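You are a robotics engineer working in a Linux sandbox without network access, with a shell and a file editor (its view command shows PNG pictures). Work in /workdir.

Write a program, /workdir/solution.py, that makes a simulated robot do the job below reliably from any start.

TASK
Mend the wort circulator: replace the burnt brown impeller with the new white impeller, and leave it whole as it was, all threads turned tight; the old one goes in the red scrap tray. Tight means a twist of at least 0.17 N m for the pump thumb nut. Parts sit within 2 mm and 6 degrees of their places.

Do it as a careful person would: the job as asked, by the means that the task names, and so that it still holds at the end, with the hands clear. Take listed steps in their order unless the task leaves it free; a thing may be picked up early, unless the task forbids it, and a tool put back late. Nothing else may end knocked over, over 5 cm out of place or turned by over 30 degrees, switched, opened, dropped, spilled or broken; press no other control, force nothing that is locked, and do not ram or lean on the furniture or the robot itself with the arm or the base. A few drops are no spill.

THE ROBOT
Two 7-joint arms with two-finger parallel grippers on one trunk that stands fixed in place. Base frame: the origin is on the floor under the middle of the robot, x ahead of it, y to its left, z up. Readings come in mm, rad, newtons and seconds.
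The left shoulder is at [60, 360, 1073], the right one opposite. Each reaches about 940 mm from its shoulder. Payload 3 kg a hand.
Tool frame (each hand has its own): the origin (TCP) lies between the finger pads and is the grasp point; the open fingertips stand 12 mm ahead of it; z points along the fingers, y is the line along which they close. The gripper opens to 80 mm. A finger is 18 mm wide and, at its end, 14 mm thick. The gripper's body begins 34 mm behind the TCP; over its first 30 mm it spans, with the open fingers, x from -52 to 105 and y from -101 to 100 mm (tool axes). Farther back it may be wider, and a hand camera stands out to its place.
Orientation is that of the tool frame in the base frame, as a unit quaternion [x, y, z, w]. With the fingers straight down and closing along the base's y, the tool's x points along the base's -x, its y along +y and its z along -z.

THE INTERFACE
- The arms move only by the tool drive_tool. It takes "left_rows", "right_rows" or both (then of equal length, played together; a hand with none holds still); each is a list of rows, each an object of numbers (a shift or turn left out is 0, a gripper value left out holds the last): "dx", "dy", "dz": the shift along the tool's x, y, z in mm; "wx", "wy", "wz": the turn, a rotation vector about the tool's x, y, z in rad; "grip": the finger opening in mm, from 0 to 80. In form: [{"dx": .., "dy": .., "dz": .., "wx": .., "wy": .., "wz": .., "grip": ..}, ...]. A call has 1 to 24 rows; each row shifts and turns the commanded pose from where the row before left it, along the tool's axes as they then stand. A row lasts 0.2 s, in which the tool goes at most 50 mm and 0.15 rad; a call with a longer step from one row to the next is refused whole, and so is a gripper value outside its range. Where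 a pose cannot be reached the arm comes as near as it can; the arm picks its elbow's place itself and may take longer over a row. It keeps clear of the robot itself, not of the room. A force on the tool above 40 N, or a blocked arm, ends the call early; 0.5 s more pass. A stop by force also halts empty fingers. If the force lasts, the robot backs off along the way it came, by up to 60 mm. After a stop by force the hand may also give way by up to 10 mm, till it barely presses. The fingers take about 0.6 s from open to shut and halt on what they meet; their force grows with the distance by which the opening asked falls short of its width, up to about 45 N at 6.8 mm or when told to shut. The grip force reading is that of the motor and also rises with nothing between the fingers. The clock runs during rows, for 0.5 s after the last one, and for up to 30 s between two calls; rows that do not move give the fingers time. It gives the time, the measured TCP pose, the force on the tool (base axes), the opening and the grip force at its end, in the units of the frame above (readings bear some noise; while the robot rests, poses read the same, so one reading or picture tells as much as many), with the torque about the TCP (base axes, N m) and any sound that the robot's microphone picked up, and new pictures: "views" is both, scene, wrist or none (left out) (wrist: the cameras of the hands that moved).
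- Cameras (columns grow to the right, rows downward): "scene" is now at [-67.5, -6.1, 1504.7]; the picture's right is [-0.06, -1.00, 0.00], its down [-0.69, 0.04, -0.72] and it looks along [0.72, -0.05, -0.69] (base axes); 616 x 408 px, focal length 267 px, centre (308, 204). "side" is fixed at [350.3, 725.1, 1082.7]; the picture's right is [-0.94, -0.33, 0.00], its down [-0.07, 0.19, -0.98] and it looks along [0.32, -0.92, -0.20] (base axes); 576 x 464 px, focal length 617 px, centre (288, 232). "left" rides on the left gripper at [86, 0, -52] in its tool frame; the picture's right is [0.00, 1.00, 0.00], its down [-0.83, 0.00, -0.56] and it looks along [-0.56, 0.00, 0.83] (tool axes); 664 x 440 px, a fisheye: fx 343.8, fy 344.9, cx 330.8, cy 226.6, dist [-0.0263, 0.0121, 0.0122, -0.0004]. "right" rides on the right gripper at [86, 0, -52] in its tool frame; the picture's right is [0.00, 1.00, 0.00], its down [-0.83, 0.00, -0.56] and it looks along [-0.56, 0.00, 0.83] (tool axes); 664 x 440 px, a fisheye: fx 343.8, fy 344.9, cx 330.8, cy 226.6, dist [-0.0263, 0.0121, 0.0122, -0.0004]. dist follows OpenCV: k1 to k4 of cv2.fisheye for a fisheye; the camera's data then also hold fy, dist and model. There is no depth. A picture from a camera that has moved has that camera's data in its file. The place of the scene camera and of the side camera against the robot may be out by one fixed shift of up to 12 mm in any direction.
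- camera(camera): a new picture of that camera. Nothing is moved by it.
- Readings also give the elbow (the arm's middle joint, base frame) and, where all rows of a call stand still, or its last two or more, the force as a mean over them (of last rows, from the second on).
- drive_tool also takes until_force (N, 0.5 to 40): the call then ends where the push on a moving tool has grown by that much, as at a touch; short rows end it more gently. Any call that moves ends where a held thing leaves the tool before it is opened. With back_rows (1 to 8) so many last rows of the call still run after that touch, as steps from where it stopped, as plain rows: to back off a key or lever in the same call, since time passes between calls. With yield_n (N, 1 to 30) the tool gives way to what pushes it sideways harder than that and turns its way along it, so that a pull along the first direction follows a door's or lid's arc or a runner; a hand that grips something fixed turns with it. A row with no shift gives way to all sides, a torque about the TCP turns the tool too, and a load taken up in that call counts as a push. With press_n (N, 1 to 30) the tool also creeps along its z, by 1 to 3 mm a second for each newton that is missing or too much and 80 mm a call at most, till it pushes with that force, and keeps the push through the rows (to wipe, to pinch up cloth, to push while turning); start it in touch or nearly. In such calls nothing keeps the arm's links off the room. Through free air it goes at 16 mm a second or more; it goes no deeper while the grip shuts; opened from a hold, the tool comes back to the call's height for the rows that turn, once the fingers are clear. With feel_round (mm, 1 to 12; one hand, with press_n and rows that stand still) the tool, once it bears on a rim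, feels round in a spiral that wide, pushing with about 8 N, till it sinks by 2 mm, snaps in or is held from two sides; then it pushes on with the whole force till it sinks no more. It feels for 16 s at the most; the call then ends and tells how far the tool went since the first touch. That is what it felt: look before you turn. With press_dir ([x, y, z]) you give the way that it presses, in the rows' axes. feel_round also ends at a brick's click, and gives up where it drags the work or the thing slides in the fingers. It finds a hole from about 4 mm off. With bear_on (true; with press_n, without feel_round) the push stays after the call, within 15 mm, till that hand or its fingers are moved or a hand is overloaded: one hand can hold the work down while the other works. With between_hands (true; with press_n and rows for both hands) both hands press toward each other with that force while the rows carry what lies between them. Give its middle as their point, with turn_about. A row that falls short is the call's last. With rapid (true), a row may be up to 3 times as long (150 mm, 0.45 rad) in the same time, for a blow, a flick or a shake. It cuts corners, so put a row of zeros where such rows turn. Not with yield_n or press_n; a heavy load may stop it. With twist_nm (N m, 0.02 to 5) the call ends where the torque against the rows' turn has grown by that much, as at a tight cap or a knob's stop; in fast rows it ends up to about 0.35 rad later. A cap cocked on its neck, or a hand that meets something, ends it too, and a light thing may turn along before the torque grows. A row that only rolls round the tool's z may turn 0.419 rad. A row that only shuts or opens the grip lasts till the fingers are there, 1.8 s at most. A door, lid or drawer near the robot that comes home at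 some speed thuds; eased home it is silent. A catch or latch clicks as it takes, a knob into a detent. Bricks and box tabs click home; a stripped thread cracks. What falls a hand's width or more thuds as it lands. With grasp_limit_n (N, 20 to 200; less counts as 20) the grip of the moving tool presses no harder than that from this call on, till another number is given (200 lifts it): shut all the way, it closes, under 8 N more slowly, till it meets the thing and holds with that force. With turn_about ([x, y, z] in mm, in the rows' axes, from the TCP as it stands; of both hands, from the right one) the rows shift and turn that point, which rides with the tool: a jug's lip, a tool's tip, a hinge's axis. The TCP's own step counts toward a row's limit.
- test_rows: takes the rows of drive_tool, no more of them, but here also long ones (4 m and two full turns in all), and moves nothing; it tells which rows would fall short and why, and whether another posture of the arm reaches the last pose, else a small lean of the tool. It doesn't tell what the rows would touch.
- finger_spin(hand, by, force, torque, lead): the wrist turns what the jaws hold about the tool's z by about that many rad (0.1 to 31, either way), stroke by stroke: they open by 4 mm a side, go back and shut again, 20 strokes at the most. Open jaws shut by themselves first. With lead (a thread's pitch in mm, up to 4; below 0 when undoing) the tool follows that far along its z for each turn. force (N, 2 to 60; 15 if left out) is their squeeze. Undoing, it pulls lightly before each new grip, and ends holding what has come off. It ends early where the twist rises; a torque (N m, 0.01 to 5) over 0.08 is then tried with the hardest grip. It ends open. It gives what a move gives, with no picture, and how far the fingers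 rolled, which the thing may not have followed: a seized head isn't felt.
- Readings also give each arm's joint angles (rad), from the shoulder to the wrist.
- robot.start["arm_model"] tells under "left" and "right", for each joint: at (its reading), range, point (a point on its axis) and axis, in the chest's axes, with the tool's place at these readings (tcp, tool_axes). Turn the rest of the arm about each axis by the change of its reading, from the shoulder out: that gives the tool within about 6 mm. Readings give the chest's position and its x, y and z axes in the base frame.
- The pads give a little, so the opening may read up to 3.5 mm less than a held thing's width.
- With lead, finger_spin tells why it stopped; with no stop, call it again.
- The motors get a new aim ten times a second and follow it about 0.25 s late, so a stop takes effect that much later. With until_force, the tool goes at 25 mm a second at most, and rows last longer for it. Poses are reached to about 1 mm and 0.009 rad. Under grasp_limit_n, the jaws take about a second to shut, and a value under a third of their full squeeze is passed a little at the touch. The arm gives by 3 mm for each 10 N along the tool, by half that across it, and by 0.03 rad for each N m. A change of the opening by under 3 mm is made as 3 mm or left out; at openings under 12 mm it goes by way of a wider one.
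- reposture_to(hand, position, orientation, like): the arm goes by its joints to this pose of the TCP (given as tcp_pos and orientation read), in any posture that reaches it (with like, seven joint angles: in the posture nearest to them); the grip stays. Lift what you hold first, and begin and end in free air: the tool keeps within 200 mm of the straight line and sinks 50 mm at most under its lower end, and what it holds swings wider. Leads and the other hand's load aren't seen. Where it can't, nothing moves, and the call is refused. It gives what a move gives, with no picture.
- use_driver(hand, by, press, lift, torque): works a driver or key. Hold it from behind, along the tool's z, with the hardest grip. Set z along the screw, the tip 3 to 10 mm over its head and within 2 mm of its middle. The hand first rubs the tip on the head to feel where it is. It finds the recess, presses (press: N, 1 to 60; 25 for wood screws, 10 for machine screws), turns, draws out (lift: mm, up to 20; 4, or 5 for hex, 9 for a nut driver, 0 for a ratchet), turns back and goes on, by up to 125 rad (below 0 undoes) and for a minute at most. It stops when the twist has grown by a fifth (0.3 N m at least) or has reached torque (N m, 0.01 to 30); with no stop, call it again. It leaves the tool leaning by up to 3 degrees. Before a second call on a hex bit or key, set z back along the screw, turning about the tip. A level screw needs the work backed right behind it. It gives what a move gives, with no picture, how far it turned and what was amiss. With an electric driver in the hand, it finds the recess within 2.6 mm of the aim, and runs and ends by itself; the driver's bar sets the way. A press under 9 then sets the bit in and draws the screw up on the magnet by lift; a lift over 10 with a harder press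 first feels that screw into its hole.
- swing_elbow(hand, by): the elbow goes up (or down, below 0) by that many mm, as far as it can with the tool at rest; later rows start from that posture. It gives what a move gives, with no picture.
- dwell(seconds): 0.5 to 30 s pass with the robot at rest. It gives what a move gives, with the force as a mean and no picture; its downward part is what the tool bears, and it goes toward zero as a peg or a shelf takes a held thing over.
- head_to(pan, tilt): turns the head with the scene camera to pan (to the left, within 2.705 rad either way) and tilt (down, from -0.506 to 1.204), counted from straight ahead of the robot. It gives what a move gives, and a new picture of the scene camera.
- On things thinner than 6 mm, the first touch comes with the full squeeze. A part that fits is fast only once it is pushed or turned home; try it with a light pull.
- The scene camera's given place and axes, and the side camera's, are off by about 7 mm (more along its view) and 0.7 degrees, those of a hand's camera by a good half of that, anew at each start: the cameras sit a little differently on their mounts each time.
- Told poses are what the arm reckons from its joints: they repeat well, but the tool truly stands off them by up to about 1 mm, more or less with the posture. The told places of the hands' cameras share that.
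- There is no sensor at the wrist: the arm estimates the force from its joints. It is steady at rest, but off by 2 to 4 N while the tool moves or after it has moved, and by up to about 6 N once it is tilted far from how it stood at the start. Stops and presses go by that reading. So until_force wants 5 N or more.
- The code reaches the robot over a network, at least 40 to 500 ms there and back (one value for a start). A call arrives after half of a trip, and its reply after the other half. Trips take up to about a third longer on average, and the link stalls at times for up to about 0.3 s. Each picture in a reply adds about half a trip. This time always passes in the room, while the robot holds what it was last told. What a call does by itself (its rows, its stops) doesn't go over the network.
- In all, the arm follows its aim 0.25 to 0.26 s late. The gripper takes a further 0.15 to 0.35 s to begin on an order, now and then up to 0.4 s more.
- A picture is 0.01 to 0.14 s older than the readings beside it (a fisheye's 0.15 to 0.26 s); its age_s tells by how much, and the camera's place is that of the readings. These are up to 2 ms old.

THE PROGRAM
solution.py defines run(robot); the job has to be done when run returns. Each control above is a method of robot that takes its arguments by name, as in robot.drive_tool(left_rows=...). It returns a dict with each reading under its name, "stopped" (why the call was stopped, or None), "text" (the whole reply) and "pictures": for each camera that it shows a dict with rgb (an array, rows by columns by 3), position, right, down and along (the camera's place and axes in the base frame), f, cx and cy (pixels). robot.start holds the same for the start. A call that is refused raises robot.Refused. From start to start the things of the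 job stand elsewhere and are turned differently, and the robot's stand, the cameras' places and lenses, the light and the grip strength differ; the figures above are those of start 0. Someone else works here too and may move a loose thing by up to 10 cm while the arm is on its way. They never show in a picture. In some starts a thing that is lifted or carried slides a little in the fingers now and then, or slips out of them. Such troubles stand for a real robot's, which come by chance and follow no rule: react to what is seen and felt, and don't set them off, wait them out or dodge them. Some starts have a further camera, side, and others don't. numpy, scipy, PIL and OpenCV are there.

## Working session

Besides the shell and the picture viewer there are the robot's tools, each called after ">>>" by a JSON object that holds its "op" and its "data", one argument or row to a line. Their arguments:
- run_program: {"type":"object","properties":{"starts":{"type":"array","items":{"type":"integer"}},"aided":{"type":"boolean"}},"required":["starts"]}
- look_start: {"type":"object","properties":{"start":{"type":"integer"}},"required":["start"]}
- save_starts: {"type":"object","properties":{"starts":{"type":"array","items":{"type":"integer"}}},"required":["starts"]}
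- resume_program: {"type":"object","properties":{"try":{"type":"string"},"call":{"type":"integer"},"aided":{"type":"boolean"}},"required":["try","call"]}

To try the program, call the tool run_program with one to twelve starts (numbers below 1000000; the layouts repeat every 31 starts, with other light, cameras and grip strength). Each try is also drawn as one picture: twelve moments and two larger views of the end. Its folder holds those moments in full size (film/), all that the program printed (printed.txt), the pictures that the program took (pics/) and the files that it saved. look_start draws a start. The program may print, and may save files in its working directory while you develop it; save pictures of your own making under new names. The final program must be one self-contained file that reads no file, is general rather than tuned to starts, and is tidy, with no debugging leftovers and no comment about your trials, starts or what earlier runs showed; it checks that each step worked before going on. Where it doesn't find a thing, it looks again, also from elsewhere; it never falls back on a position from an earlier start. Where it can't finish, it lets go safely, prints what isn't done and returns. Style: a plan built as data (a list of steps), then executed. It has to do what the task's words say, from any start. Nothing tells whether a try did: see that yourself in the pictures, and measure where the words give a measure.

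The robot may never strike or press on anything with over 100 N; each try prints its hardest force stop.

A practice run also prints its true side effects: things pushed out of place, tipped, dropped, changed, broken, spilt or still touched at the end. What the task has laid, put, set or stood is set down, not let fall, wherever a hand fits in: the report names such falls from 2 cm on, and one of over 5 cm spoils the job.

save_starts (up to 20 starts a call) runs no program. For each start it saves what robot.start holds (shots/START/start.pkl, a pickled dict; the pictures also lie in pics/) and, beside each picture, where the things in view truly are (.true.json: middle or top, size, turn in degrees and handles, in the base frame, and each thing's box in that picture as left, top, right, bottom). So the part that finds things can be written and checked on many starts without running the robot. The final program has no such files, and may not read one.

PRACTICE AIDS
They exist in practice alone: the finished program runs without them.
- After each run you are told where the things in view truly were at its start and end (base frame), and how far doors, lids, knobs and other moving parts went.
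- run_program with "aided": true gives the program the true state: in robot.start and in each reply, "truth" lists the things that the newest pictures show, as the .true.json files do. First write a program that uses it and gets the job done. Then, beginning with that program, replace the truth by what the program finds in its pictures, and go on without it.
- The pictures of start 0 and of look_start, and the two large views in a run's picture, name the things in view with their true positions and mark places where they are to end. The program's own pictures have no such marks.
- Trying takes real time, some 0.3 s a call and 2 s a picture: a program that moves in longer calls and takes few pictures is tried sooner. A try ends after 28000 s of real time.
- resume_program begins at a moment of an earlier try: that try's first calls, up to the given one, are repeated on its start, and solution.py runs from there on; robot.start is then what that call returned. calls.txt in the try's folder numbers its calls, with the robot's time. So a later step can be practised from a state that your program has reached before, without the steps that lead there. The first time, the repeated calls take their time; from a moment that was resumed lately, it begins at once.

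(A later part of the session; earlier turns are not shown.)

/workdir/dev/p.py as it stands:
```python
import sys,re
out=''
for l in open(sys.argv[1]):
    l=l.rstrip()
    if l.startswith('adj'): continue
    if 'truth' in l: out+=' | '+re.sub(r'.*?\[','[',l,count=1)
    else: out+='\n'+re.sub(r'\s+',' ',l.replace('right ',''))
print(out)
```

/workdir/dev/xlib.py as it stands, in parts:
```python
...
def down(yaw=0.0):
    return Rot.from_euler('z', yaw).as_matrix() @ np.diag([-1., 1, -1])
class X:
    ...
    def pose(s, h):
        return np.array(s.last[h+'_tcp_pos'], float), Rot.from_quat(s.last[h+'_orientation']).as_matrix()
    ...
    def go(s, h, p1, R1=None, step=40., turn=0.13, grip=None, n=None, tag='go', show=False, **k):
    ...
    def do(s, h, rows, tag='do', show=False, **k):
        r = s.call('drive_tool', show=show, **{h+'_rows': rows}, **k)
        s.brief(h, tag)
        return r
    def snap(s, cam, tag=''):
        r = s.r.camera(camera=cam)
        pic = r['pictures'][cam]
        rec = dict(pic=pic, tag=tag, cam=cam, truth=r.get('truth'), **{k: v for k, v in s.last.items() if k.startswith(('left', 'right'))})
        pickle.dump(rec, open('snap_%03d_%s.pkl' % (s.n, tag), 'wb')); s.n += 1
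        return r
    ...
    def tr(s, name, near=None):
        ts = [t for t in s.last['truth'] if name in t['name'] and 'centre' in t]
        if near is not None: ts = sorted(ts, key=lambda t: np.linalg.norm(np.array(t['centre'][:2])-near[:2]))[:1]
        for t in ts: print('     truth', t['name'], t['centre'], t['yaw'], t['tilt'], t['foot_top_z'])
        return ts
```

>>> {"op": "resume_program", "data": {
  "try": "011_start0",
  "call": 296,
  "aided": true
}}

```text
start 0: the program ran to its end; ended at 769 s after 50 calls; force stops 0; side effects: none; picture: runs/012_start0/film.png
truly, at the start (base frame, mm): white impeller middle [676.0, -152.0, 773.0], turned 129.0 degrees; steel pump head middle [681.0, 0.0, 837.0], turned -90.0 degrees; pump thumb nut middle [695.0, 52.0, 825.0], turned -90.0 degrees; pump thumb nut middle [695.0, -52.0, 825.0], turned -90.0 degrees; red scrap tray top [658.0, 152.0, 749.0], turned -3.0 degrees; red scrap tray middle [658.0, 152.0, 760.0], turned -3.0 degrees
truly, at the end (base frame, mm): steel pump head middle [681.0, 0.0, 837.0], turned -90.0 degrees; pump thumb nut middle [591.0, 20.0, 753.0], turned 14.0 degrees; pump thumb nut middle [695.0, -52.0, 825.0], turned -11.0 degrees; burnt brown impeller middle [650.0, 143.0, 777.0], turned -90.0 degrees; red scrap tray top [658.0, 152.0, 749.0], turned -3.0 degrees; red scrap tray middle [658.0, 152.0, 760.0], turned -3.0 degrees; leaflet middle [893.0, -235.0, 878.0], turned -93.0 degrees; washer carton middle [905.0, 215.0, 756.0], turned -82.0 degrees; cleaning powder tub middle [980.0, 145.0, 782.0], turned -90.0 degrees; clamp carton middle [890.0, 300.0, 760.0], turned -96.0 degrees; seal pot middle [990.0, 230.0, 767.0], turned -90.0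 degrees
0.   64.42] F [-3.2, -4.1, 0.1] T [0.58, -0.38, 0.12] open 32.8 0.1 
     truth pump thumb nut [695.0, -52.0, 825.0] -10.0 0 [817.0, 833.0]
go t=748.6 right [695.7 -51.9 833.1] [ -0.09   0.35 115.99] F [-2.2, -0.9, -1.8] T [0.23, -0.42, 0.04] open 32.8 0.1 
shut t=750.2 right [694.4 -51.3 832.9] [ -0.08   0.35 116.09] F [-0.7, -1.2, -0.6] T [0.19, 0.07, 0.2] open 23.0 45.0 
turn t=751.6 right [694.4 -51.3 832.9] [ -0.04   0.25 110.62] F [-1.6, -2.9, -1.0] T [0.35, -0.04, 0.05] open 23.0 44.6 
     truth pump thumb nut [695.0, -52.0, 825.0] -10.0 0 [817.0, 833.0]
turn t=753.0 right [694.6 -51.6 832.8] [  0.02   0.16 104.63] F [0.3, -1.0, -1.6] T [0.24, 0.01, 0.2] open 23.0 44.9 
     truth pump thumb nut [695.0, -52.0, 825.0] -10.0 0 [817.0, 833.0]
turn t=754.4 right [694.6 -51.8 832.8] [ 0.01  0.16 98.76] F [1.0, -2.2, -0.6] T [0.27, 0.12, -0.03] open 22.8 45.1 
     truth pump thumb nut [695.0, -52.0, 825.0] -10.0 0 [817.0, 833.0]
turn t=755.8 right [694.5 -50.9 832.8] [ 0.01  0.16 93.73] F [-2.8, -0.6, -2.4] T [0.32, -0.52, 0.35] open 22.8 44.7 
     truth pump thumb nut [695.0, -52.0, 825.0] -10.0 0 [817.0, 833.0]
turn t=757.2 right [694.6 -51.2 832.7] [-0.    0.16 87.89] F [-5.6, -2.4, 0.7] T [0.23, -0.4, 0.28] open 22.8 44.9 
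     truth pump thumb nut [695.0, -52.0, 825.0] -11.0 0 [817.0, 833.0]
turn t=759.3 right [694.9 -51.  832.8] [-0.01  0.16 81.81] F [-0.3, 1.6, -2.4] T [0.3, -0.34, 0.0] open 23.0 44.8 
     truth pump thumb nut [695.0, -52.0, 825.0] -11.0 0 [817.0, 833.0]
turn t=760.7 right [694.7 -52.1 832.7] [-0.02  0.16 76.03] F [-0.9, 0.4, -1.1] T [0.38, -0.37, 0.06] open 23.0 44.9 
     truth pump thumb nut [695.0, -52.0, 825.0] -11.0 0 [817.0, 833.0]
turn t=762.2 right [694.7 -52.  832.9] [ 0.    0.   70.05] F [0.4, -1.3, -2.8] T [0.27, -0.04, -0.11] open 22.8 45.6 
     truth pump thumb nut [695.0, -52.0, 825.0] -11.0 0 [817.0, 833.0]
turn t=763.6 right [694.6 -52.2 833. ] [ 0.06  0.1  64.84] F [-1.4, -1.0, -1.1] T [0.18, -0.08, 0.16] open 22.8 45.2 
     truth pump thumb nut [695.0, -52.0, 825.0] -11.0 0 [817.0, 833.0]
open t=766.0 right [694.7 -51.3 833. ] [ 0.06  0.1  64.68] F [-0.7, -2.1, -0.1] T [0.32, -0.2, 0.13] open 32.8 0.0 
     truth pump thumb nut [695.0, -52.0, 825.0] -11.0 0 [817.0, 833.0]
off t=768.0 right [694.3 -51.  833.2] [ -0.22   0.13 116.5 ] F [-1.3, -1.2, -2.5] T [0.29, -0.19, 0.15] open 32.8 0.0 
redo t=768.8 right [695.5 -52.6 833.4] [  0.28  -0.23 115.48] F [-1.3, -1.7, -1.8] T [0.35, -0.23, 0.07] open 32.8 0.1
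```

```bash
cd /workdir; D=$(ls -d runs/*/ | tail -1); python3 dev/p.py ${D}printed.txt | sed -E 's/\[69[^]]*\]//g; s/ 0 \[817.0, 833.0\]//' | cut -c1-190 | head -48
```

```text
shut t=694.0  [ -0.13 -0.22 116.4 ] F [1.3, 0.4, -2.3] T [0.06, -0.15, 0.17] open 22.5 45.1
turn t=695.4  [ -0.06 -0.32 110.52] F [0.0, -1.2, -1.4] T [0.25, -0.16, 0.07] open 22.5 45.0 |  67.0
turn t=696.8  [ -0.11 -0.23 105.11] F [-0.6, -2.8, -1.3] T [0.19, -0.23, -0.01] open 22.5 44.7 |  62.0
turn t=698.2  [-0.16 0.01 99.08] F [-0.9, -2.3, -2.7] T [0.21, -0.32, 0.06] open 22.5 44.5 |  56.0
turn t=699.7  [-0.25 -0.07 93.32] F [-1.7, -1.6, -2.6] T [0.2, -0.23, -0.02] open 22.5 45.3 |  50.0
turn t=701.1  [-0.24 -0.09 87.89] F [-0.8, -3.1, 0.3] T [0.42, -0.16, -0.02] open 22.5 45.2 |  44.0
turn t=702.5  [-0.24 -0.1 81.97] F [1.2, -1.4, -1.4] T [0.2, 0.12, -0.07] open 22.5 44.9 |  39.0
turn t=703.9  [-0.23 -0.11 76.19] F [-0.6, -1.2, -1.9] T [0.2, -0.3, 0.01] open 22.5 45.3 |  33.0
turn t=706.0  [-0.07 -0.09 70.72] F [-0.9, -2.6, -1.6] T [0.38, -0.19, 0.05] open 22.5 45.1 |  27.0
turn t=707.4  [-0.06 -0.1 64.68] F [-0.7, -0.9, -4.2] T [0.25, -0.18, -0.03] open 22.5 44.8 |  21.0
open t=709.6  [-0.06 -0.1 64.68] F [-1.5, -2.7, -0.9] T [0.57, -0.32, 0.14] open 32.5 0.0 |  21.0
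go t=711.6  [ -0.12 0.19 116.24] F [-1.7, -1.9, -0.5] T [0.18, -0.28, 0.04] open 32.5 0.1
shut t=713.2  [ 0.04 0.16 115.58] F [-3.3, -2.6, -2.1] T [0.21, -0.19, -0.1] open 23.0 45.2
turn t=714.6  [ 0.03 0.16 110.04] F [0.1, -2.2, -2.8] T [0.35, -0.29, -0.02] open 23.0 44.9 |  16.0
turn t=716.0  [ -0.05 0.25 104.54] F [-0.4, -0.6, -0.2] T [0.17, -0.19, 0.05] open 23.0 44.7 |  10.0
turn t=717.4  [-0.07 0.09 98.76] F [0.0, 0.0, -1.5] T [0.16, 0.0, 0.07] open 23.0 44.7 |  4.0
turn t=718.9  [-0.08 0.08 93.08] F [-2.2, -2.4, -1.3] T [0.21, -0.36, 0.34] open 23.0 45.0 |  -1.0
turn t=721.0  [-0.08 0.08 87.25] F [0.6, -1.9, -3.4] T [0.22, 0.09, 0.0] open 23.0 44.8 |  -2.0
turn t=722.4  [-0.01 0.16 81.72] F [-0.2, 0.1, -4.1] T [0.32, -0.53, 0.01] open 23.0 45.2 |  -2.0
turn t=723.8  [ 0.07 0.09 75.62] F [-0.4, -1.5, -0.7] T [0.29, 0.15, -0.01] open 22.8 45.3 |  -2.0
turn t=725.2  [ 0. 0. 70.46] F [-1.0, -1.6, -3.7] T [0.3, -0.42, 0.3] open 22.8 45.1 |  -3.0
turn t=726.6  [ 0. 0. 64.58] F [-1.1, -0.8, -3.5] T [0.14, -0.11, 0.46] open 22.8 45.5 |  -7.0
open t=729.0  [-0.1 0.06 64.17] F [-0.1, -0.4, -0.3] T [0.07, -0.12, 0.24] open 32.8 0.1 |  -8.0
go t=731.0  [ -0.12 0.19 115.83] F [-1.2, -0.9, -0.6] T [0.15, -0.2, 0.12] open 32.8 0.0
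shut t=732.6  [ -0.09 0.35 115.99] F [-0.4, -0.6, -1.1] T [0.24, -0.29, 0.03] open 23.0 45.4
turn t=734.0  [ -0.04 0.25 110.36] F [-0.8, -1.1, -1.0] T [0.4, -0.38, 0.02] open 23.0 44.7 |  -8.0
turn t=735.4  [ 0.02 0.16 104.54] F [-2.7, -1.3, -1.4] T [0.19, -0.51, 0.05] open 23.0 45.5 |  -8.0
turn t=736.8  [ 0.01 0.16 99.01] F [0.7, 0.9, -1.9] T [0.13, -0.18, 0.06] open 22.8 45.1 |  -8.0
turn t=738.2  [ 0.01 0.16 93.73] F [-0.8, -2.5, -0.7] T [0.46, 0.01, 0.44] open 22.8 44.7 |  -8.0
turn t=739.6  [-0. 0.16 87.57] F [-2.4, -2.1, -1.0] T [0.16, -0.47, 0.19] open 23.0 44.5 |  -10.0
turn t=741.0  [-0.01 0.16 81.56] F [-0.6, -1.3, -0.9] T [0.19, -0.19, 0.34] open 23.0 45.4 |  -10.0
turn t=742.4  [-0.02 0.16 75.87] F [-0.8, -0.7, -0.9] T [0.13, 0.02, 0.08] open 23.0 44.7 |  -10.0
turn t=743.8  [ 0. 0. 69.8] F [-2.0, -1.7, 0.0] T [0.18, -0.2, -0.15] open 22.8 44.7 |  -10.0
turn t=745.2  [ 0. 0. 64.68] F [-4.6, -5.0, 0.7] T [0.55, -0.48, 0.34] open 22.8 45.0 |  -10.0
open t=746.6  [ 0. 0. 64.42] F [-3.2, -4.1, 0.1] T [0.58, -0.38, 0.12] open 32.8 0.1 |  -10.0
go t=748.6  [ -0.09 0.35 115.99] F [-2.2, -0.9, -1.8] T [0.23, -0.42, 0.04] open 32.8 0.1
shut t=750.2  [ -0.08 0.35 116.09] F [-0.7, -1.2, -0.6] T [0.19, 0.07, 0.2] open 23.0 45.0
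turn t=751.6  [ -0.04 0.25 110.62] F [-1.6, -2.9, -1.0] T [0.35, -0.04, 0.05] open 23.0 44.6 |  -10.0
turn t=753.0  [ 0.02 0.16 104.63] F [0.3, -1.0, -1.6] T [0.24, 0.01, 0.2] open 23.0 44.9 |  -10.0
turn t=754.4  [ 0.01 0.16 98.76] F [1.0, -2.2, -0.6] T [0.27, 0.12, -0.03] open 22.8 45.1 |  -10.0
turn t=755.8  [ 0.01 0.16 93.73] F [-2.8, -0.6, -2.4] T [0.32, -0.52, 0.35] open 22.8 44.7 |  -10.0
turn t=757.2  [-0. 0.16 87.89] F [-5.6, -2.4, 0.7] T [0.23, -0.4, 0.28] open 22.8 44.9 |  -11.0
turn t=759.3  [-0.01 0.16 81.81] F [-0.3, 1.6, -2.4] T [0.3, -0.34, 0.0] open 23.0 44.8 |  -11.0
turn t=760.7  [-0.02 0.16 76.03] F [-0.9, 0.4, -1.1] T [0.38, -0.37, 0.06] open 23.0 44.9 |  -11.0
turn t=762.2  [ 0. 0. 70.05] F [0.4, -1.3, -2.8] T [0.27, -0.04, -0.11] open 22.8 45.6 |  -11.0
turn t=763.6  [ 0.06 0.1 64.84] F [-1.4, -1.0, -1.1] T [0.18, -0.08, 0.16] open 22.8 45.2 |  -11.0
open t=766.0  [ 0.06 0.1 64.68] F [-0.7, -2.1, -0.1] T [0.32, -0.2, 0.13] open 32.8 0.0 |  -11.0
```

```bash
cd /workdir
cat > dev/e10.py <<'E'
def run(robot):
    x = X(robot); h = 'right'
    T = robot.start['truth']
    nuts = [t for t in T if t['name']=='pump thumb nut']; yaw0 = np.radians(nuts[0]['yaw']+90)
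    hd = [t for t in T if t['name']=='steel pump head'][0]
    Z = Rot.from_euler('z', yaw0).as_matrix()
    c = np.mean([t['centre'] for t in nuts],0); c[2] = 745
    P = lambda *v: c + Z@np.array(v,float)
    def ori(yaw, lean=0, roll=0):
        return Z @ Rot.from_euler('yx',[-np.radians(lean),np.radians(roll)]).as_matrix() @ down(np.radians(yaw))
    def view(h,p,R,tag):
        x.go(h,p,R,tag='redo'); x.do(h,[{}],'still'); x.cmd[h]=x.pose(h); x.snap(h,tag); x.tr('white'); x.tr('tray')
    if yaw0 > -0.3: view('left', P(-130,260,300), ori(0), 'sL')
    x.go('left',[380,420,1130],down())
    view(h,P(-130,-220,300),ori(0),'sA')
    view(h,P(-130,40,300),ori(0),'sB')
    view(h,P(-50,0,215),ori(0),'c0')
    view(h,P(-10,0,165),ori(0,20),'c1')
    view(h,P(-10,10,165),ori(-55,0,-15),'c2')
    view(h,P(-10,-10,165),ori(55,0,15),'c3')
    view(h,P(-10,-10,165),ori(110),'c4')
    view(h,P(-10,0,165),ori(0),'c5')
    def white():
        return [t for t in x.last['truth'] if t['name']=='white impeller']
    x.go(h,P(-130,0,250),ori(0)); x.snap(h,'sC')
    if not white(): view(h,P(-130,-220,300),ori(0),'sA')
    w = np.array(white()[0]['centre'])
    if np.hypot(w[0]-60,w[1]+360) > 790:
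        x.go(h,[380,-420,1130],down()); h='left'
    yaw = 0
    for rep in range(3):
        for k in range(3):
            x.go(h,[w[0],w[1],900],ori(0),grip=34); x.snap(h,'w'); x.tr('white')
            if not white(): return
            w2 = np.array(white()[0]['centre'])
            if np.linalg.norm(w2-w)<3: break
            print('MOVED',w,w2); w = w2
        q = Z.T@(w-c)
        if abs(q[1])<135 and q[0]>-70: print('too near the pump'); return
        x.go(h,[w[0],w[1],835]); x.snap(h,'w'); x.tr('white')
        w2 = np.array(white()[0]['centre'])
        if np.linalg.norm(w2-w)>3: print('MOVED late',w,w2); w=w2; x.go(h,[*x.pose(h)[0][:2],900]); continue
        x.go(h,[w[0],w[1],802],until_force=8,step=5); x.do(h,[{'grip':0},{},{}],'shut'); x.tr('white'); x.snap(h,'wh')
        def rel():
            t=white()[0]; print('   REL',np.array(t['centre'])-x.pose(h)[0],t['yaw'],t['tilt'],x.last[h+'_opening'])
        rel()
        x.go(h,[w[0],w[1],900]); rel()
        for k in range(2):
            x.go(h,P(-110,q[1]-100 if q[1]<0 else q[1]+30,155)); rel()
            x.go(h,P(-110,0,155)); rel()
            x.go(h,[w[0],w[1],900]); rel()
        x.snap(h,'wh')
        if x.last[h+'_opening']<10: print('LOST'); x.go(h,P(-130,q[1],250),grip=80); x.snap(h,'lost'); x.tr('white'); return
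        x.go(h,[w[0],w[1],820]); x.go(h,[w[0],w[1],795],until_force=6,step=2); x.do(h,[{'grip':34},{}]); x.tr('white')
        x.go(h,[w[0],w[1],900]); x.go(h,P(-110,0,200)); w = np.array(white()[0]['centre'])
E
cat dev/xlib.py dev/e10.py > solution.py
```

```text
(no output)
```

>>> {"op": "run_program", "data": {
  "starts": [1,3,5,7,8,9,13,15,19,26,27,29],
  "aided": true
}}

```text
start 1: the program ran to its end; ended at 136 s after 100 calls; force stops 0; side effects: none; picture: runs/013_start1/film.png
truly, at the start (base frame, mm): white impeller middle [668.0, -240.0, 773.0], turned -69.0 degrees; steel pump head middle [681.0, -100.0, 837.0], turned -90.0 degrees; pump thumb nut middle [695.0, -48.0, 825.0], turned -90.0 degrees; pump thumb nut middle [695.0, -152.0, 825.0], turned -90.0 degrees; red scrap tray top [722.0, 80.0, 749.0], turned -132.0 degrees; red scrap tray middle [722.0, 80.0, 760.0], turned -132.0 degrees; clamp carton middle [890.0, 200.0, 760.0], turned -96.0 degrees; washer carton middle [905.0, 115.0, 756.0], turned -82.0 degrees; cleaning powder tub middle [980.0, 45.0, 782.0], turned -90.0 degrees; grease tin middle [975.0, 210.0, 762.0], turned -90.0 degrees; seal pot middle [990.0, 130.0, 767.0], turned -90.0 degrees
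truly, at the end (base frame, mm): white impeller middle [667.0, -241.0, 773.0], turned -68.0 degrees; steel pump head middle [681.0, -100.0, 837.0], turned -90.0 degrees; pump thumb nut middle [695.0, -48.0, 825.0], turned -90.0 degrees; pump thumb nut middle [695.0, -152.0, 825.0], turned -90.0 degrees; red scrap tray top [722.0, 80.0, 749.0], turned -132.0 degrees; red scrap tray middle [722.0, 80.0, 760.0], turned -132.0 degrees; leaflet middle [884.0, -308.0, 878.0], turned -95.0 degrees; washer carton middle [905.0, 115.0, 756.0], turned -82.0 degrees
1] open 34.4 0.0 
     truth white impeller [667.0, -241.0, 773.0] -69.0 0 [745.0, 801.0]
go t=109.8 right [ 667.  -240.5  835.8] [-0.11  0.11 -0.  ] F [0.5, 2.0, 1.7] T [-0.22, 0.0, 0.0] open 34.4 0.0 
     truth white impeller [667.0, -241.0, 773.0] -69.0 0 [745.0, 801.0]
go t=112.1 right [ 667.  -240.2  802.4] [-0.11  0.11 -0.  ] F [0.0, 0.5, 1.7] T [-0.04, -0.02, 0.06] open 34.4 0.0 
shut t=113.8 right [ 667.  -240.3  802.5] [-0.23  0.11 -0.  ] F [0.0, 0.3, 1.6] T [-0.07, -0.03, 0.05] open 14.4 44.4 
     truth white impeller [667.0, -241.0, 773.0] -68.0 0 [745.0, 801.0]
   REL [  0.   -0.7 -29.5] -68.0 0 14.4
go t=115.3 right [ 667.1 -240.6  900.2] [-0.11  0.23 -0.  ] F [-1.1, 0.0, -0.7] T [0.08, -0.2, -0.07] open 14.4 44.8 
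   REL [ -0.1  -0.4 -29.2] -68.0 0 14.4
go t=116.8 right [ 584.9 -340.3  900. ] [-0.23  0.11 -0.  ] F [-0.6, -0.4, 1.3] T [0.04, -0.11, 0.07] open 14.4 44.2 
   REL [  0.1  -0.7 -29. ] -68.0 0 14.4
go t=119.0 right [585.8 -99.7 900.5] [-0.    0.23 -0.11] F [-0.8, 1.2, -0.5] T [-0.15, -0.17, 0.04] open 14.4 44.5 
   REL [  0.2  -0.3 -29.5] -68.0 0 14.4
go t=120.6 right [ 667.3 -241.5  900.2] [0.34 0.11 0.  ] F [0.1, 1.2, 1.0] T [-0.2, -0.03, 0.03] open 14.4 44.3 
   REL [ -0.3  -0.5 -29.2] -68.0 1 14.4
go t=122.1 right [ 585.  -341.   900.3] [0.23 0.   0.  ] F [-0.1, 1.2, 1.2] T [0.05, -0.03, 0.05] open 14.4 44.2 
   REL [  0.    0.  -29.3] -68.0 1 14.4
go t=124.2 right [585.2 -99.8 900.5] [ 0.23  0.   -0.11] F [-1.0, 0.0, 0.4] T [0.08, -0.29, 0.0] open 14.4 43.8 
   REL [ -0.2  -0.2 -29.5] -68.0 1 14.4
go t=125.8 right [ 667.3 -240.8  900.8] [0.34 0.11 0.  ] F [-1.0, 2.8, 1.5] T [-0.32, -0.08, 0.02] open 14.4 44.0 
   REL [ -0.3  -0.2 -29.8] -68.0 1 14.4
go t=127.3 right [ 667.6 -240.7  820. ] [0.23 0.   0.  ] F [0.1, 2.4, 0.5] T [-0.32, 0.08, 0.06] open 14.4 44.2 
go t=130.6 right [ 667.4 -240.9  802.6] [ 0.23  0.11 -0.11] F [0.2, 0.6, 1.6] T [-0.11, -0.04, 0.08] open 14.4 44.0 stopped in row 13 (right hand)
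do t=132.1 right [ 667.4 -240.8  802.6] [0.23 0.11 0.  ] F [0.4, 0.7, 1.5] T [-0.1, -0.05, 0.09] open 34.4 0.0 
     truth white impeller [667.0, -241.0, 773.0] -68.0 0 [745.0, 801.0]
go t=133.3 right [ 666.5 -241.3  899.3] [ 0.23  0.11 -0.11] F [0.7, 2.7, -0.1] T [-0.28, 0.09, 0.0] open 34.4 0.1 
off t=135.0 right [ 583.8 -100.2  944.2] [ 0.11  0.   -0.11] F [-1.5, -0.3, 2.0] T [0.02, -0.25, 0.15] open 34.4 0.0 
redo t=135.9 right [584.9 -99.3 944.9] [0.23 0.11 0.  ] F [-1.2, -0.1, 1.8] T [-0.07, -0.23, 0.08] open 34.4 0.0

start 3: the program ran to its end; ended at 141 s after 109 calls; force stops 0; side effects: none; picture: runs/013_start3/film.png
truly, at the start (base frame, mm): white impeller middle [686.0, -221.0, 773.0], turned -169.0 degrees; steel pump head middle [731.0, 0.0, 837.0], turned -90.0 degrees; pump thumb nut middle [745.0, 52.0, 825.0], turned -90.0 degrees; pump thumb nut middle [745.0, -52.0, 825.0], turned -90.0 degrees; red scrap tray top [807.0, 148.0, 749.0], turned -125.0 degrees; red scrap tray middle [807.0, 148.0, 760.0], turned -125.0 degrees; leaflet middle [941.0, -202.0, 878.0], turned -97.0 degrees
truly, at the end (base frame, mm): white impeller middle [685.0, -223.0, 773.0], turned -158.0 degrees; steel pump head middle [731.0, 0.0, 837.0], turned -90.0 degrees; pump thumb nut middle [745.0, 52.0, 825.0], turned -90.0 degrees; pump thumb nut middle [745.0, -52.0, 825.0], turned -90.0 degrees; red scrap tray top [807.0, 148.0, 749.0], turned -125.0 degrees; red scrap tray middle [807.0, 148.0, 760.0], turned -125.0 degrees; leaflet middle [941.0, -202.0, 878.0], turned -97.0 degrees; washer carton middle [955.0, 215.0, 756.0], turned -82.0 degrees
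9 
   REL [ -0.9  -0.7 -29.3] -164.0 0 14.8
go t=114.8 right [ 634.8 -322.6  900. ] [ 0.11 -0.    0.23] F [2.7, 1.0, -0.6] T [0.02, 0.03, 0.03] open 14.5 42.8 
   REL [ -0.8  -0.4 -29. ] -164.0 0 14.5
off t=117.3 right [635.3   1.3 900.2] [0.   0.   0.23] F [0.6, 0.0, -0.2] T [-0.26, -0.09, -0.12] open 14.5 43.0 
redo t=118.1 right [634.2  -1.2 899.8] [ 0.11  0.   -0.34] F [0.5, 1.4, -0.6] T [-0.37, 0.14, -0.13] open 14.5 43.2 
   REL [ -0.2   0.2 -28.8] -164.0 0 14.5
off t=120.0 right [ 684.6 -223.5  900.4] [-0.23 -0.   -0.11] F [1.7, 1.3, -0.1] T [-0.17, -0.07, 0.02] open 14.5 42.7 
redo t=120.8 right [ 685.5 -223.   899.9] [ 0.23  0.   -0.11] F [1.2, 0.9, 0.1] T [-0.17, -0.09, 0.11] open 14.5 43.0 
   REL [ -0.5   0.  -29.9] -158.0 0 14.5
off t=122.8 right [ 636.1 -323.   899.2] [ 0.23  0.   -0.11] F [0.3, 1.2, -0.5] T [-0.2, -0.08, 0.16] open 14.5 43.2 
redo t=124.4 right [ 633.6 -323.6  900.3] [ 0.23 -0.11 -0.11] F [1.4, 1.5, -1.0] T [-0.39, 0.08, -0.05] open 14.5 43.0 
   REL [ -0.6  -0.4 -29.3] -158.0 0 14.5
off t=126.8 right [634.   -0.8 898.9] [-0.34  0.    0.23] F [0.2, -0.5, 0.4] T [-0.07, -0.11, 0.22] open 14.5 42.6 
redo t=127.7 right [634.9   0.6 900.8] [ 0.34  0.   -0.23] F [0.5, 0.0, -0.2] T [-0.11, -0.29, 0.12] open 14.5 43.1 
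   REL [  0.1  -0.6 -29.8] -158.0 0 14.5
off t=129.5 right [ 684.7 -222.5  899.5] [ 0.34 -0.11 -0.23] F [0.8, 1.6, 0.3] T [-0.16, -0.15, 0.18] open 14.5 42.9 
redo t=130.3 right [ 686.2 -223.   900.3] [-0.23 -0.11  0.34] F [0.6, 1.0, 0.1] T [-0.01, 0.02, -0.14] open 14.5 42.9 
   REL [ -0.2  -1.  -29.3] -157.0 0 14.5
off t=131.6 right [ 686.7 -223.5  821.3] [-0.23 -0.11  0.34] F [0.8, 0.8, 0.3] T [-0.2, -0.09, -0.04] open 14.5 43.3 
redo t=132.4 right [ 685.2 -222.3  819.3] [-0.23 -0.   -0.23] F [1.2, 0.1, 0.3] T [-0.01, -0.05, 0.11] open 14.5 42.6 
go t=135.4 right [ 685.9 -222.7  802.4] [ 0.34  0.   -0.23] F [0.4, 0.4, 1.1] T [-0.25, -0.16, 0.13] open 14.5 43.6 stopped in row 12 (right hand)
do t=136.9 right [ 685.9 -222.8  802.4] [ 0.34  0.   -0.23] F [0.2, 0.3, 1.5] T [-0.25, -0.2, 0.13] open 34.5 0.0 
     truth white impeller [685.0, -223.0, 773.0] -158.0 0 [745.0, 801.0]
go t=138.1 right [ 685.4 -222.6  900.1] [ 0.34  0.   -0.23] F [0.9, 0.0, -0.2] T [-0.07, -0.13, 0.09] open 34.5 0.1 
off t=139.9 right [634.9   0.9 943.7] [-0.    0.11 -0.34] F [1.2, 0.2, 1.0] T [-0.07, 0.01, 0.09] open 34.5 0.0 
redo t=140.8 right [635.1  -0.5 945.6] [ 0.23  0.12 -0.34] F [0.4, 1.3, 0.4] T [-0.16, -0.16, 0.02] open 34.5 0.0

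start 5: the program ran to its end; ended at 35 s after 31 calls; force stops 0; side effects: none; picture: runs/013_start5/film.png
truly, at the start (base frame, mm): white impeller middle [543.0, -557.0, 773.0], turned -73.0 degrees; steel pump head middle [517.0, -446.0, 837.0], turned -135.0 degrees; pump thumb nut middle [564.0, -419.0, 825.0], turned -135.0 degrees; pump thumb nut middle [490.0, -493.0, 825.0], turned -135.0 degrees; red scrap tray top [589.0, -285.0, 749.0], turned -109.0 degrees
truly, at the end (base frame, mm): white impeller middle [543.0, -557.0, 773.0], turned -73.0 degrees; steel pump head middle [517.0, -446.0, 837.0], turned -135.0 degrees; pump thumb nut middle [564.0, -419.0, 825.0], turned -135.0 degrees; pump thumb nut middle [490.0, -493.0, 825.0], turned -135.0 degrees; burnt brown impeller middle [527.0, -456.0, 809.0], turned -135.0 degrees; red scrap tray top [589.0, -285.0, 749.0], turned -109.0 degrees; leaflet middle [533.0, -773.0, 878.0], turned -135.0 degrees; cleaning powder tub middle [831.0, -555.0, 782.0], turned -135.0 degrees; red scrap tray middle [589.0, -285.0, 760.0], turned -109.0 degrees; washer carton middle [827.0, -453.0, 756.0], turned -127.0 degrees; seal pot middle [898.0, -502.0, 767.0], turned -135.0 degrees; clamp carton middle [877.0, -382.0, 760.0], turned -141.0 degrees; grease tin middle [944.0, -435.0, 762.0], turned -135.0 degrees
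eller [543.0, -557.0, 773.0] -73.0 0 [745.0, 801.0]
     truth red scrap tray [589.0, -285.0, 760.0] -109.0 0 [745.0, 775.0]
redo t=14.2 right [ 520.3 -448.3  910.8] [ -0.32 -20.07 -44.84] F [1.2, 0.0, 1.0] T [0.1, 0.17, -0.07] open 80.0 0.1 
still t=15.0 right [ 519.5 -448.8  910. ] [ -0.26 -19.92 -44.85] F [1.2, 0.0, 0.7] T [0.06, 0.19, -0.09] open 80.0 0.1 
     truth white impeller [543.0, -557.0, 773.0] -73.0 0 [745.0, 801.0]
     truth red scrap tray [589.0, -285.0, 760.0] -109.0 0 [745.0, 775.0]
redo t=17.3 right [ 527.  -441.3  910. ] [ -8.87 -12.13 -98.96] F [0.6, -0.6, 1.7] T [0.09, 0.22, -0.04] open 80.0 0.0 
still t=18.0 right [ 527.  -441.4  910.4] [ -8.87 -12.28 -98.78] F [0.4, -0.3, 1.3] T [0.1, 0.2, -0.03] open 80.0 0.2 
     truth white impeller [543.0, -557.0, 773.0] -73.0 0 [745.0, 801.0]
     truth red scrap tray [589.0, -285.0, 760.0] -109.0 0 [745.0, 775.0]
redo t=22.0 right [ 513.  -456.3  909.1] [  8.93 -12.73   9.19] F [0.4, -1.1, -0.6] T [0.13, 0.24, -0.06] open 80.0 0.0 
still t=22.8 right [ 512.9 -456.2  909.2] [  8.85 -12.6    8.98] F [0.4, -1.1, -0.5] T [0.12, 0.25, -0.06] open 80.0 0.0 
     truth white impeller [543.0, -557.0, 773.0] -73.0 0 [745.0, 801.0]
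     truth red scrap tray [589.0, -285.0, 760.0] -109.0 0 [745.0, 775.0]
redo t=25.0 right [ 513.5 -455.8  909.7] [ 0.41  0.01 65.25] F [-0.5, -0.5, -0.4] T [0.22, 0.02, -0.07] open 80.0 0.0 
still t=25.8 right [ 513.7 -455.9  910. ] [ 0.35 -0.09 64.99] F [-0.4, -0.5, -0.4] T [0.22, 0.03, -0.07] open 80.0 0.0 
     truth white impeller [543.0, -557.0, 773.0] -73.0 0 [745.0, 801.0]
     truth red scrap tray [589.0, -285.0, 760.0] -109.0 0 [745.0, 775.0]
redo t=29.4 right [ 519.2 -449.4  910.3] [ -0.21  -0.09 -45.18] F [0.5, -0.9, -0.4] T [0.16, 0.14, -0.04] open 80.0 0.0 
still t=30.2 right [ 519.3 -449.3  910.4] [ -0.21  -0.09 -45.03] F [0.5, -0.8, -0.3] T [0.17, 0.13, -0.04] open 80.0 0.1 
     truth white impeller [543.0, -557.0, 773.0] -73.0 0 [745.0, 801.0]
     truth red scrap tray [589.0, -285.0, 760.0] -109.0 0 [745.0, 775.0]
off t=31.6 right [ 434.5 -364.2  993.8] [ -0.23  -0.34 -45.03] F [1.8, -0.6, 0.5] T [0.07, 0.25, -0.12] open 80.0 0.0 
redo t=32.4 right [ 435.5 -363.6  996. ] [  0.26  -0.02 -45.03] F [1.7, -0.2, -0.2] T [-0.01, 0.25, -0.11] open 80.0 0.0 
go t=34.5 right [ 543.5 -557.   899.3] [  0.34   0.39 -44.82] F [0.9, 0.2, 0.8] T [0.07, 0.24, -0.13] open 33.7 0.2 
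     truth white impeller [543.0, -557.0, 773.0] -73.0 0 [745.0, 801.0]
too near the pump

start 7: the program ran to its end; ended at 112 s after 94 calls; force stops 0; side effects: none; picture: runs/013_start7/film.png
truly, at the start (base frame, mm): white impeller middle [592.0, 12.0, 773.0], turned -33.0 degrees; steel pump head middle [681.0, 0.0, 837.0], turned -90.0 degrees; pump thumb nut middle [695.0, 52.0, 825.0], turned -90.0 degrees; pump thumb nut middle [695.0, -52.0, 825.0], turned -90.0 degrees; red scrap tray top [696.0, 214.0, 749.0], turned -117.0 degrees; red scrap tray middle [696.0, 214.0, 760.0], turned -117.0 degrees; clamp carton middle [890.0, 300.0, 760.0], turned -96.0 degrees
truly, at the end (base frame, mm): white impeller middle [591.0, 13.0, 773.0], turned -32.0 degrees; steel pump head middle [681.0, 0.0, 837.0], turned -90.0 degrees; pump thumb nut middle [695.0, 52.0, 825.0], turned -90.0 degrees; pump thumb nut middle [695.0, -52.0, 825.0], turned -90.0 degrees; red scrap tray top [696.0, 214.0, 749.0], turned -117.0 degrees; red scrap tray middle [696.0, 214.0, 760.0], turned -117.0 degrees; leaflet middle [929.0, -223.0, 878.0], turned -89.0 degrees; washer carton middle [905.0, 215.0, 756.0], turned -82.0 degrees
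.  ] F [-0.7, 1.3, -1.6] T [-0.02, 0.01, 0.06] open 33.9 0.1 
go t=88.3 right [591.4  12.9 899.6] [ 0.   -0.11  0.  ] F [0.1, 1.3, 0.4] T [-0.08, 0.04, 0.08] open 33.9 0.2 
     truth white impeller [591.0, 12.0, 773.0] -32.0 0 [745.0, 801.0]
go t=89.8 right [591.8  11.9 834.4] [ 0.   -0.11  0.  ] F [0.0, 1.6, 0.4] T [-0.07, 0.11, 0.14] open 33.9 0.0 
     truth white impeller [591.0, 12.0, 773.0] -32.0 0 [745.0, 801.0]
go t=92.3 right [591.9  12.3 801.6] [ 0.   -0.11  0.  ] F [0.0, 1.2, 0.1] T [-0.03, 0.04, 0.13] open 33.9 0.0 
shut t=94.0 right [591.9  12.2 801.8] [ 0.   -0.11  0.  ] F [0.2, 1.3, 0.3] T [-0.02, 0.04, 0.12] open 14.8 42.7 
     truth white impeller [591.0, 12.0, 773.0] -32.0 0 [745.0, 801.0]
   REL [ -0.9  -0.2 -28.8] -32.0 0 14.8
go t=95.7 right [590.9  12.1 899.7] [-0.11  0.    0.  ] F [0.3, 0.6, -2.4] T [0.01, 0.08, -0.05] open 14.8 43.0 
   REL [ -1.9  -0.1 -28.7] -32.0 0 14.8
go t=97.4 right [585.   41.6 900.2] [ 0.   -0.11  0.  ] F [0.0, 2.0, -2.2] T [-0.09, -0.02, -0.12] open 14.8 43.0 
   REL [ -1.   -0.6 -28.2] -32.0 0 14.8
go t=99.3 right [585.8   0.7 899.9] [ 0.   -0.11  0.  ] F [0.3, -0.1, -1.5] T [0.06, 0.0, 0.0] open 14.8 43.0 
   REL [ -1.8  -0.7 -28.9] -32.0 0 14.8
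go t=100.2 right [591.9  12.1 900.3] [ 0.   -0.11  0.  ] F [0.9, 0.8, -1.8] T [-0.02, 0.13, 0.02] open 14.8 43.1 
   REL [ -1.9  -0.1 -29.3] -32.0 0 14.8
go t=101.2 right [585.4  42.1 899.8] [ 0.   -0.23 -0.11] F [1.0, 1.4, -2.4] T [-0.04, 0.03, 0.03] open 14.8 42.6 
   REL [ -1.4  -0.1 -28.8] -32.0 0 14.8
go t=102.3 right [585.7   0.2 899.2] [ 0.   -0.11  0.  ] F [1.3, 1.2, -1.9] T [-0.14, 0.26, 0.07] open 14.8 43.3 
   REL [ -1.7  -0.2 -28.2] -32.0 0 14.8
go t=103.3 right [591.7  12.9 899.8] [ 0.   -0.11  0.  ] F [0.3, 0.7, -1.2] T [-0.1, 0.02, 0.07] open 14.8 43.0 
   REL [ -1.7   0.1 -28.8] -32.0 0 14.8
go t=104.8 right [591.7  12.3 819.8] [ 0.   -0.23  0.  ] F [-0.3, 0.0, -2.1] T [-0.02, 0.03, -0.01] open 14.8 43.0 
go t=108.0 right [592.   13.1 801.9] [ 0.   -0.11  0.  ] F [0.4, 0.6, -1.7] T [0.02, 0.02, 0.13] open 14.8 42.7 stopped in row 13 (right hand)
do t=109.6 right [592.   13.1 801.9] [ 0.   -0.11  0.  ] F [0.2, 0.8, -1.8] T [0.02, 0.04, 0.13] open 33.9 0.0 
     truth white impeller [591.0, 13.0, 773.0] -32.0 0 [745.0, 801.0]
go t=110.9 right [590.5  11.5 899.8] [ 0.   -0.23  0.  ] F [-0.4, 0.0, -1.3] T [0.1, -0.06, 0.05] open 33.9 0.1 
go t=112.0 right [584.1  -0.3 944.5] [ 0.   -0.23  0.  ] F [0.7, 1.5, -1.3] T [-0.02, 0.1, -0.03] open 33.9 0.1

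start 8: the program ran to its end; ended at 75 s after 52 calls; force stops 0; side effects: none; picture: runs/013_start8/film.png
truly, at the start (base frame, mm): white impeller middle [764.0, -324.0, 773.0], turned -120.0 degrees; steel pump head middle [731.0, 0.0, 837.0], turned -90.0 degrees; pump thumb nut middle [745.0, 52.0, 825.0], turned -90.0 degrees; pump thumb nut middle [745.0, -52.0, 825.0], turned -90.0 degrees; red scrap tray top [744.0, 245.0, 749.0], turned -76.0 degrees; red scrap tray middle [744.0, 245.0, 760.0], turned -76.0 degrees
truly, at the end (base frame, mm): white impeller middle [670.0, -136.0, 768.0], turned -34.0 degrees; steel pump head middle [731.0, 0.0, 837.0], turned -90.0 degrees; pump thumb nut middle [745.0, 52.0, 825.0], turned -90.0 degrees; pump thumb nut middle [745.0, -52.0, 825.0], turned -90.0 degrees; red scrap tray top [744.0, 245.0, 749.0], turned -76.0 degrees; leaflet middle [958.0, -211.0, 878.0], turned -92.0 degrees
.11  0.11 -0.11] F [0.2, 1.1, -0.5] T [-0.24, 0.23, 0.11] open 33.4 0.1 
     truth white impeller [764.0, -324.0, 773.0] -120.0 0 [745.0, 801.0]
off t=45.1 right [ 764.7 -324.9  834.4] [-0.11  0.11 -0.11] F [0.6, 0.8, -0.5] T [-0.27, 0.1, 0.11] open 33.4 0.0 
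redo t=46.1 right [ 763.6 -324.4  835.7] [ 0.23 -0.23 -0.  ] F [-0.2, -0.1, -0.7] T [-0.04, 0.09, -0.02] open 33.4 0.1 
     truth white impeller [764.0, -324.0, 773.0] -120.0 0 [745.0, 801.0]
go t=48.7 right [ 764.6 -324.7  801.9] [ 0.23 -0.23 -0.  ] F [-0.8, -0.3, 0.7] T [-0.02, -0.13, 0.15] open 33.4 0.0 
shut t=50.5 right [ 764.6 -324.7  802. ] [ 0.23 -0.23 -0.12] F [-0.9, -0.1, 0.9] T [-0.04, -0.11, 0.22] open 14.8 36.8 
     truth white impeller [764.0, -325.0, 773.0] -120.0 1 [745.0, 802.0]
   REL [ -0.6  -0.3 -29. ] -120.0 1 14.8
go t=52.3 right [ 763.6 -324.6  900. ] [ 0.23  0.   -0.11] F [-1.5, 0.7, -1.7] T [-0.17, -0.05, 0.27] open 14.8 36.9 
   REL [ -0.6  -0.4 -29. ] -120.0 1 14.8
go t=54.2 right [ 634.9 -424.9  900. ] [ 0.23 -0.23 -0.12] F [0.3, 1.0, -1.1] T [-0.12, 0.02, 0.15] open 14.8 37.2 
   REL [ -0.9  -0.1 -29. ] -120.0 1 14.8
go t=56.4 right [ 634.1 -111.8  900.9] [ 0.   -0.11  0.  ] F [0.2, -0.7, 0.1] T [-0.04, 0.06, 0.12] open 0.0 28.6 stopped in row 9 (right hand): heard: thud
   REL [  20.9  -18.2 -129.9] -25.0 85 0.0
go t=59.3 right [ 764.5 -323.3  900.2] [ 0.   -0.23 -0.11] F [-0.2, 0.9, -1.4] T [-0.15, -0.09, -0.03] open 0.0 28.5 
   REL [ -94.5  187.3 -132.2] -34.0 73 0.0
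off t=61.8 right [ 635.5 -422.8  900.2] [ 0.   -0.11 -0.11] F [-0.1, 0.7, -0.6] T [-0.24, 0.25, 0.16] open 0.0 28.9 
redo t=63.6 right [ 634.1 -424.9  899.4] [ 0.   -0.11 -0.11] F [0.3, 0.4, -1.4] T [-0.08, 0.07, 0.14] open 0.0 29.0 
   REL [  35.9  288.9 -131.4] -34.0 73 0.0
off t=66.5 right [634.3  -2.  899.5] [-0.23 -0.12 -0.23] F [-0.6, 0.3, -0.7] T [-0.07, -0.01, 0.03] open 0.0 28.7 
redo t=67.5 right [635.    0.5 899.6] [-0.   -0.11  0.34] F [-0.2, -0.5, -0.5] T [0.06, 0.09, 0.14] open 0.0 28.8 
   REL [  35.  -136.5 -131.6] -34.0 73 0.0
off t=70.2 right [ 765.5 -322.4  899.5] [ 0.23 -0.12  0.46] F [-1.1, 0.3, -0.5] T [-0.1, 0.0, 0.01] open 0.0 28.6 
redo t=71.2 right [ 763.1 -324.5  899.4] [ 0.23 -0.11 -0.11] F [-0.4, 0.7, -1.0] T [-0.05, 0.15, 0.02] open 0.0 29.1 
   REL [ -93.1  188.5 -131.4] -34.0 73 0.0
LOST
go t=74.1 right [ 614.8 -324.3  995.1] [ 0.23 -0.23 -0.12] F [0.2, -0.2, 0.3] T [-0.05, 0.1, 0.16] open 80.2 0.1 
     truth white impeller [670.0, -136.0, 768.0] -34.0 73 [736.0, 800.0]

start 9: the program ran to its end; ended at 58 s after 48 calls; force stops 0; side effects: none; picture: runs/013_start9/film.png
truly, at the start (base frame, mm): white impeller middle [579.0, -50.0, 773.0], turned -157.0 degrees; steel pump head middle [681.0, 0.0, 837.0], turned -90.0 degrees; pump thumb nut middle [695.0, 52.0, 825.0], turned -90.0 degrees; pump thumb nut middle [695.0, -52.0, 825.0], turned -90.0 degrees; red scrap tray top [726.0, 163.0, 749.0], turned 168.0 degrees; leaflet middle [862.0, -242.0, 878.0], turned -91.0 degrees; red scrap tray middle [726.0, 163.0, 760.0], turned 168.0 degrees
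truly, at the end (base frame, mm): white impeller middle [540.0, -90.0, 768.0], turned -46.0 degrees; steel pump head middle [681.0, 0.0, 837.0], turned -90.0 degrees; pump thumb nut middle [695.0, 52.0, 825.0], turned -90.0 degrees; pump thumb nut middle [695.0, -52.0, 825.0], turned -90.0 degrees; red scrap tray top [726.0, 163.0, 749.0], turned 168.0 degrees; red scrap tray middle [726.0, 163.0, 760.0], turned 168.0 degrees; leaflet middle [862.0, -242.0, 878.0], turned -91.0 degrees
right [685.4  -0.7 910. ] [ 0.12 -0.23 -0.23] F [0.3, 0.0, -0.6] T [0.09, 0.05, -0.14] open 80.0 0.1 
still t=35.5 right [685.1  -0.3 909.9] [ 0.11 -0.23 -0.  ] F [0.5, -0.1, -0.7] T [0.1, -0.04, -0.08] open 80.0 0.0 
     truth white impeller [579.0, -50.0, 773.0] -157.0 0 [745.0, 801.0]
     truth red scrap tray [726.0, 163.0, 760.0] 168.0 0 [745.0, 775.0]
go t=37.5 right [565.   -0.2 994.3] [-0.23 -0.34 -0.11] F [0.6, -1.2, -0.4] T [0.17, 0.0, -0.13] open 80.0 0.0 
go t=39.8 right [578.8 -50.2 899.3] [-0.23  0.    0.  ] F [1.8, 0.6, -1.1] T [-0.09, 0.06, -0.02] open 33.8 0.0 
     truth white impeller [579.0, -50.0, 773.0] -157.0 0 [745.0, 801.0]
go t=41.4 right [579.  -50.1 835.1] [-0.23  0.    0.  ] F [0.2, -0.6, -0.7] T [0.13, -0.03, -0.03] open 33.8 0.1 
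     truth white impeller [579.0, -50.0, 773.0] -157.0 0 [745.0, 801.0]
go t=44.0 right [578.9 -50.3 802.1] [-0.23  0.    0.  ] F [1.3, -0.8, -1.5] T [0.05, 0.08, 0.02] open 33.8 0.1 
shut t=45.7 right [578.9 -50.3 802.2] [-0.34  0.    0.  ] F [1.4, -0.9, -1.5] T [0.02, 0.06, 0.0] open 14.5 33.5 
     truth white impeller [579.0, -50.0, 773.0] -157.0 0 [745.0, 801.0]
   REL [  0.1   0.3 -29.2] -157.0 0 14.5
go t=47.4 right [578.8 -50.  901.6] [-0.11 -0.23  0.11] F [1.6, 0.0, 0.1] T [0.04, 0.05, -0.23] open 0.0 26.5 stopped in row 3 (right hand):
   REL [ -36.8  -38.  -130.6] -48.0 66 0.0
go t=48.8 right [ 585.  -150.1  900.1] [-0.11  0.    0.11] F [-1.9, -0.2, 0.0] T [0.05, -0.26, -0.08] open 0.0 26.7 
   REL [ -45.    60.1 -132.1] -46.0 73 0.0
go t=50.4 right [585.7  -0.1 899.8] [-0.34  0.11 -0.11] F [0.4, -1.3, -0.1] T [0.19, -0.16, -0.09] open 0.0 26.1 
   REL [ -45.7  -89.9 -131.8] -46.0 73 0.0
go t=51.5 right [579.2 -49.8 900.3] [-0.   -0.23  0.11] F [0.0, 1.9, -1.5] T [-0.05, 0.05, -0.15] open 0.0 26.6 
   REL [ -39.2  -40.2 -132.3] -46.0 73 0.0
go t=52.9 right [ 585.3 -149.6  899.9] [ 0.11 -0.23  0.23] F [1.0, 0.2, -0.9] T [-0.14, 0.06, -0.06] open 0.0 26.2 
   REL [ -45.3   59.6 -131.9] -46.0 73 0.0
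go t=54.5 right [585.7   0.7 900. ] [-0.23 -0.11  0.  ] F [1.5, 0.3, -1.0] T [-0.15, -0.05, -0.09] open 0.0 26.6 
   REL [ -45.7  -90.7 -132. ] -46.0 73 0.0
go t=55.7 right [579.6 -50.1 900.7] [-0.   -0.23  0.11] F [0.5, 0.5, 0.0] T [-0.09, -0.03, -0.1] open 0.0 26.5 
   REL [ -39.6  -39.9 -132.7] -46.0 73 0.0
LOST
go t=57.5 right [564.9 -50.6 994.5] [-0.   -0.34  0.11] F [1.2, 0.2, -0.1] T [0.04, 0.07, -0.17] open 79.6 0.1 
     truth white impeller [540.0, -90.0, 768.0] -46.0 73 [726.0, 811.0]

start 13: the program ran to its end; ended at 57 s after 47 calls; force stops 0; side effects: none; picture: runs/013_start13/film.png
truly, at the start (base frame, mm): white impeller middle [768.0, -247.0, 773.0], turned 116.0 degrees; steel pump head middle [731.0, 0.0, 837.0], turned -90.0 degrees; pump thumb nut middle [745.0, 52.0, 825.0], turned -90.0 degrees; pump thumb nut middle [745.0, -52.0, 825.0], turned -90.0 degrees; red scrap tray top [827.0, 157.0, 749.0], turned -87.0 degrees
truly, at the end (base frame, mm): white impeller middle [809.0, -315.0, 768.0], turned -55.0 degrees; steel pump head middle [731.0, 0.0, 837.0], turned -90.0 degrees; pump thumb nut middle [745.0, 52.0, 825.0], turned -90.0 degrees; pump thumb nut middle [745.0, -52.0, 825.0], turned -90.0 degrees; red scrap tray top [827.0, 157.0, 749.0], turned -87.0 degrees; leaflet middle [959.0, -200.0, 878.0], turned -88.0 degrees
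 910.3] [-0.11 -0.11 -0.11] F [-0.8, -0.5, -1.1] T [0.22, -0.05, -0.05] open 80.0 0.0 
still t=32.2 right [735.2  -0.1 910.3] [-0.23 -0.11  0.23] F [-0.8, -0.5, -1.2] T [0.21, -0.06, -0.05] open 80.0 0.1 
     truth white impeller [768.0, -247.0, 773.0] 116.0 0 [745.0, 801.0]
     truth red scrap tray [827.0, 157.0, 760.0] -87.0 0 [745.0, 775.0]
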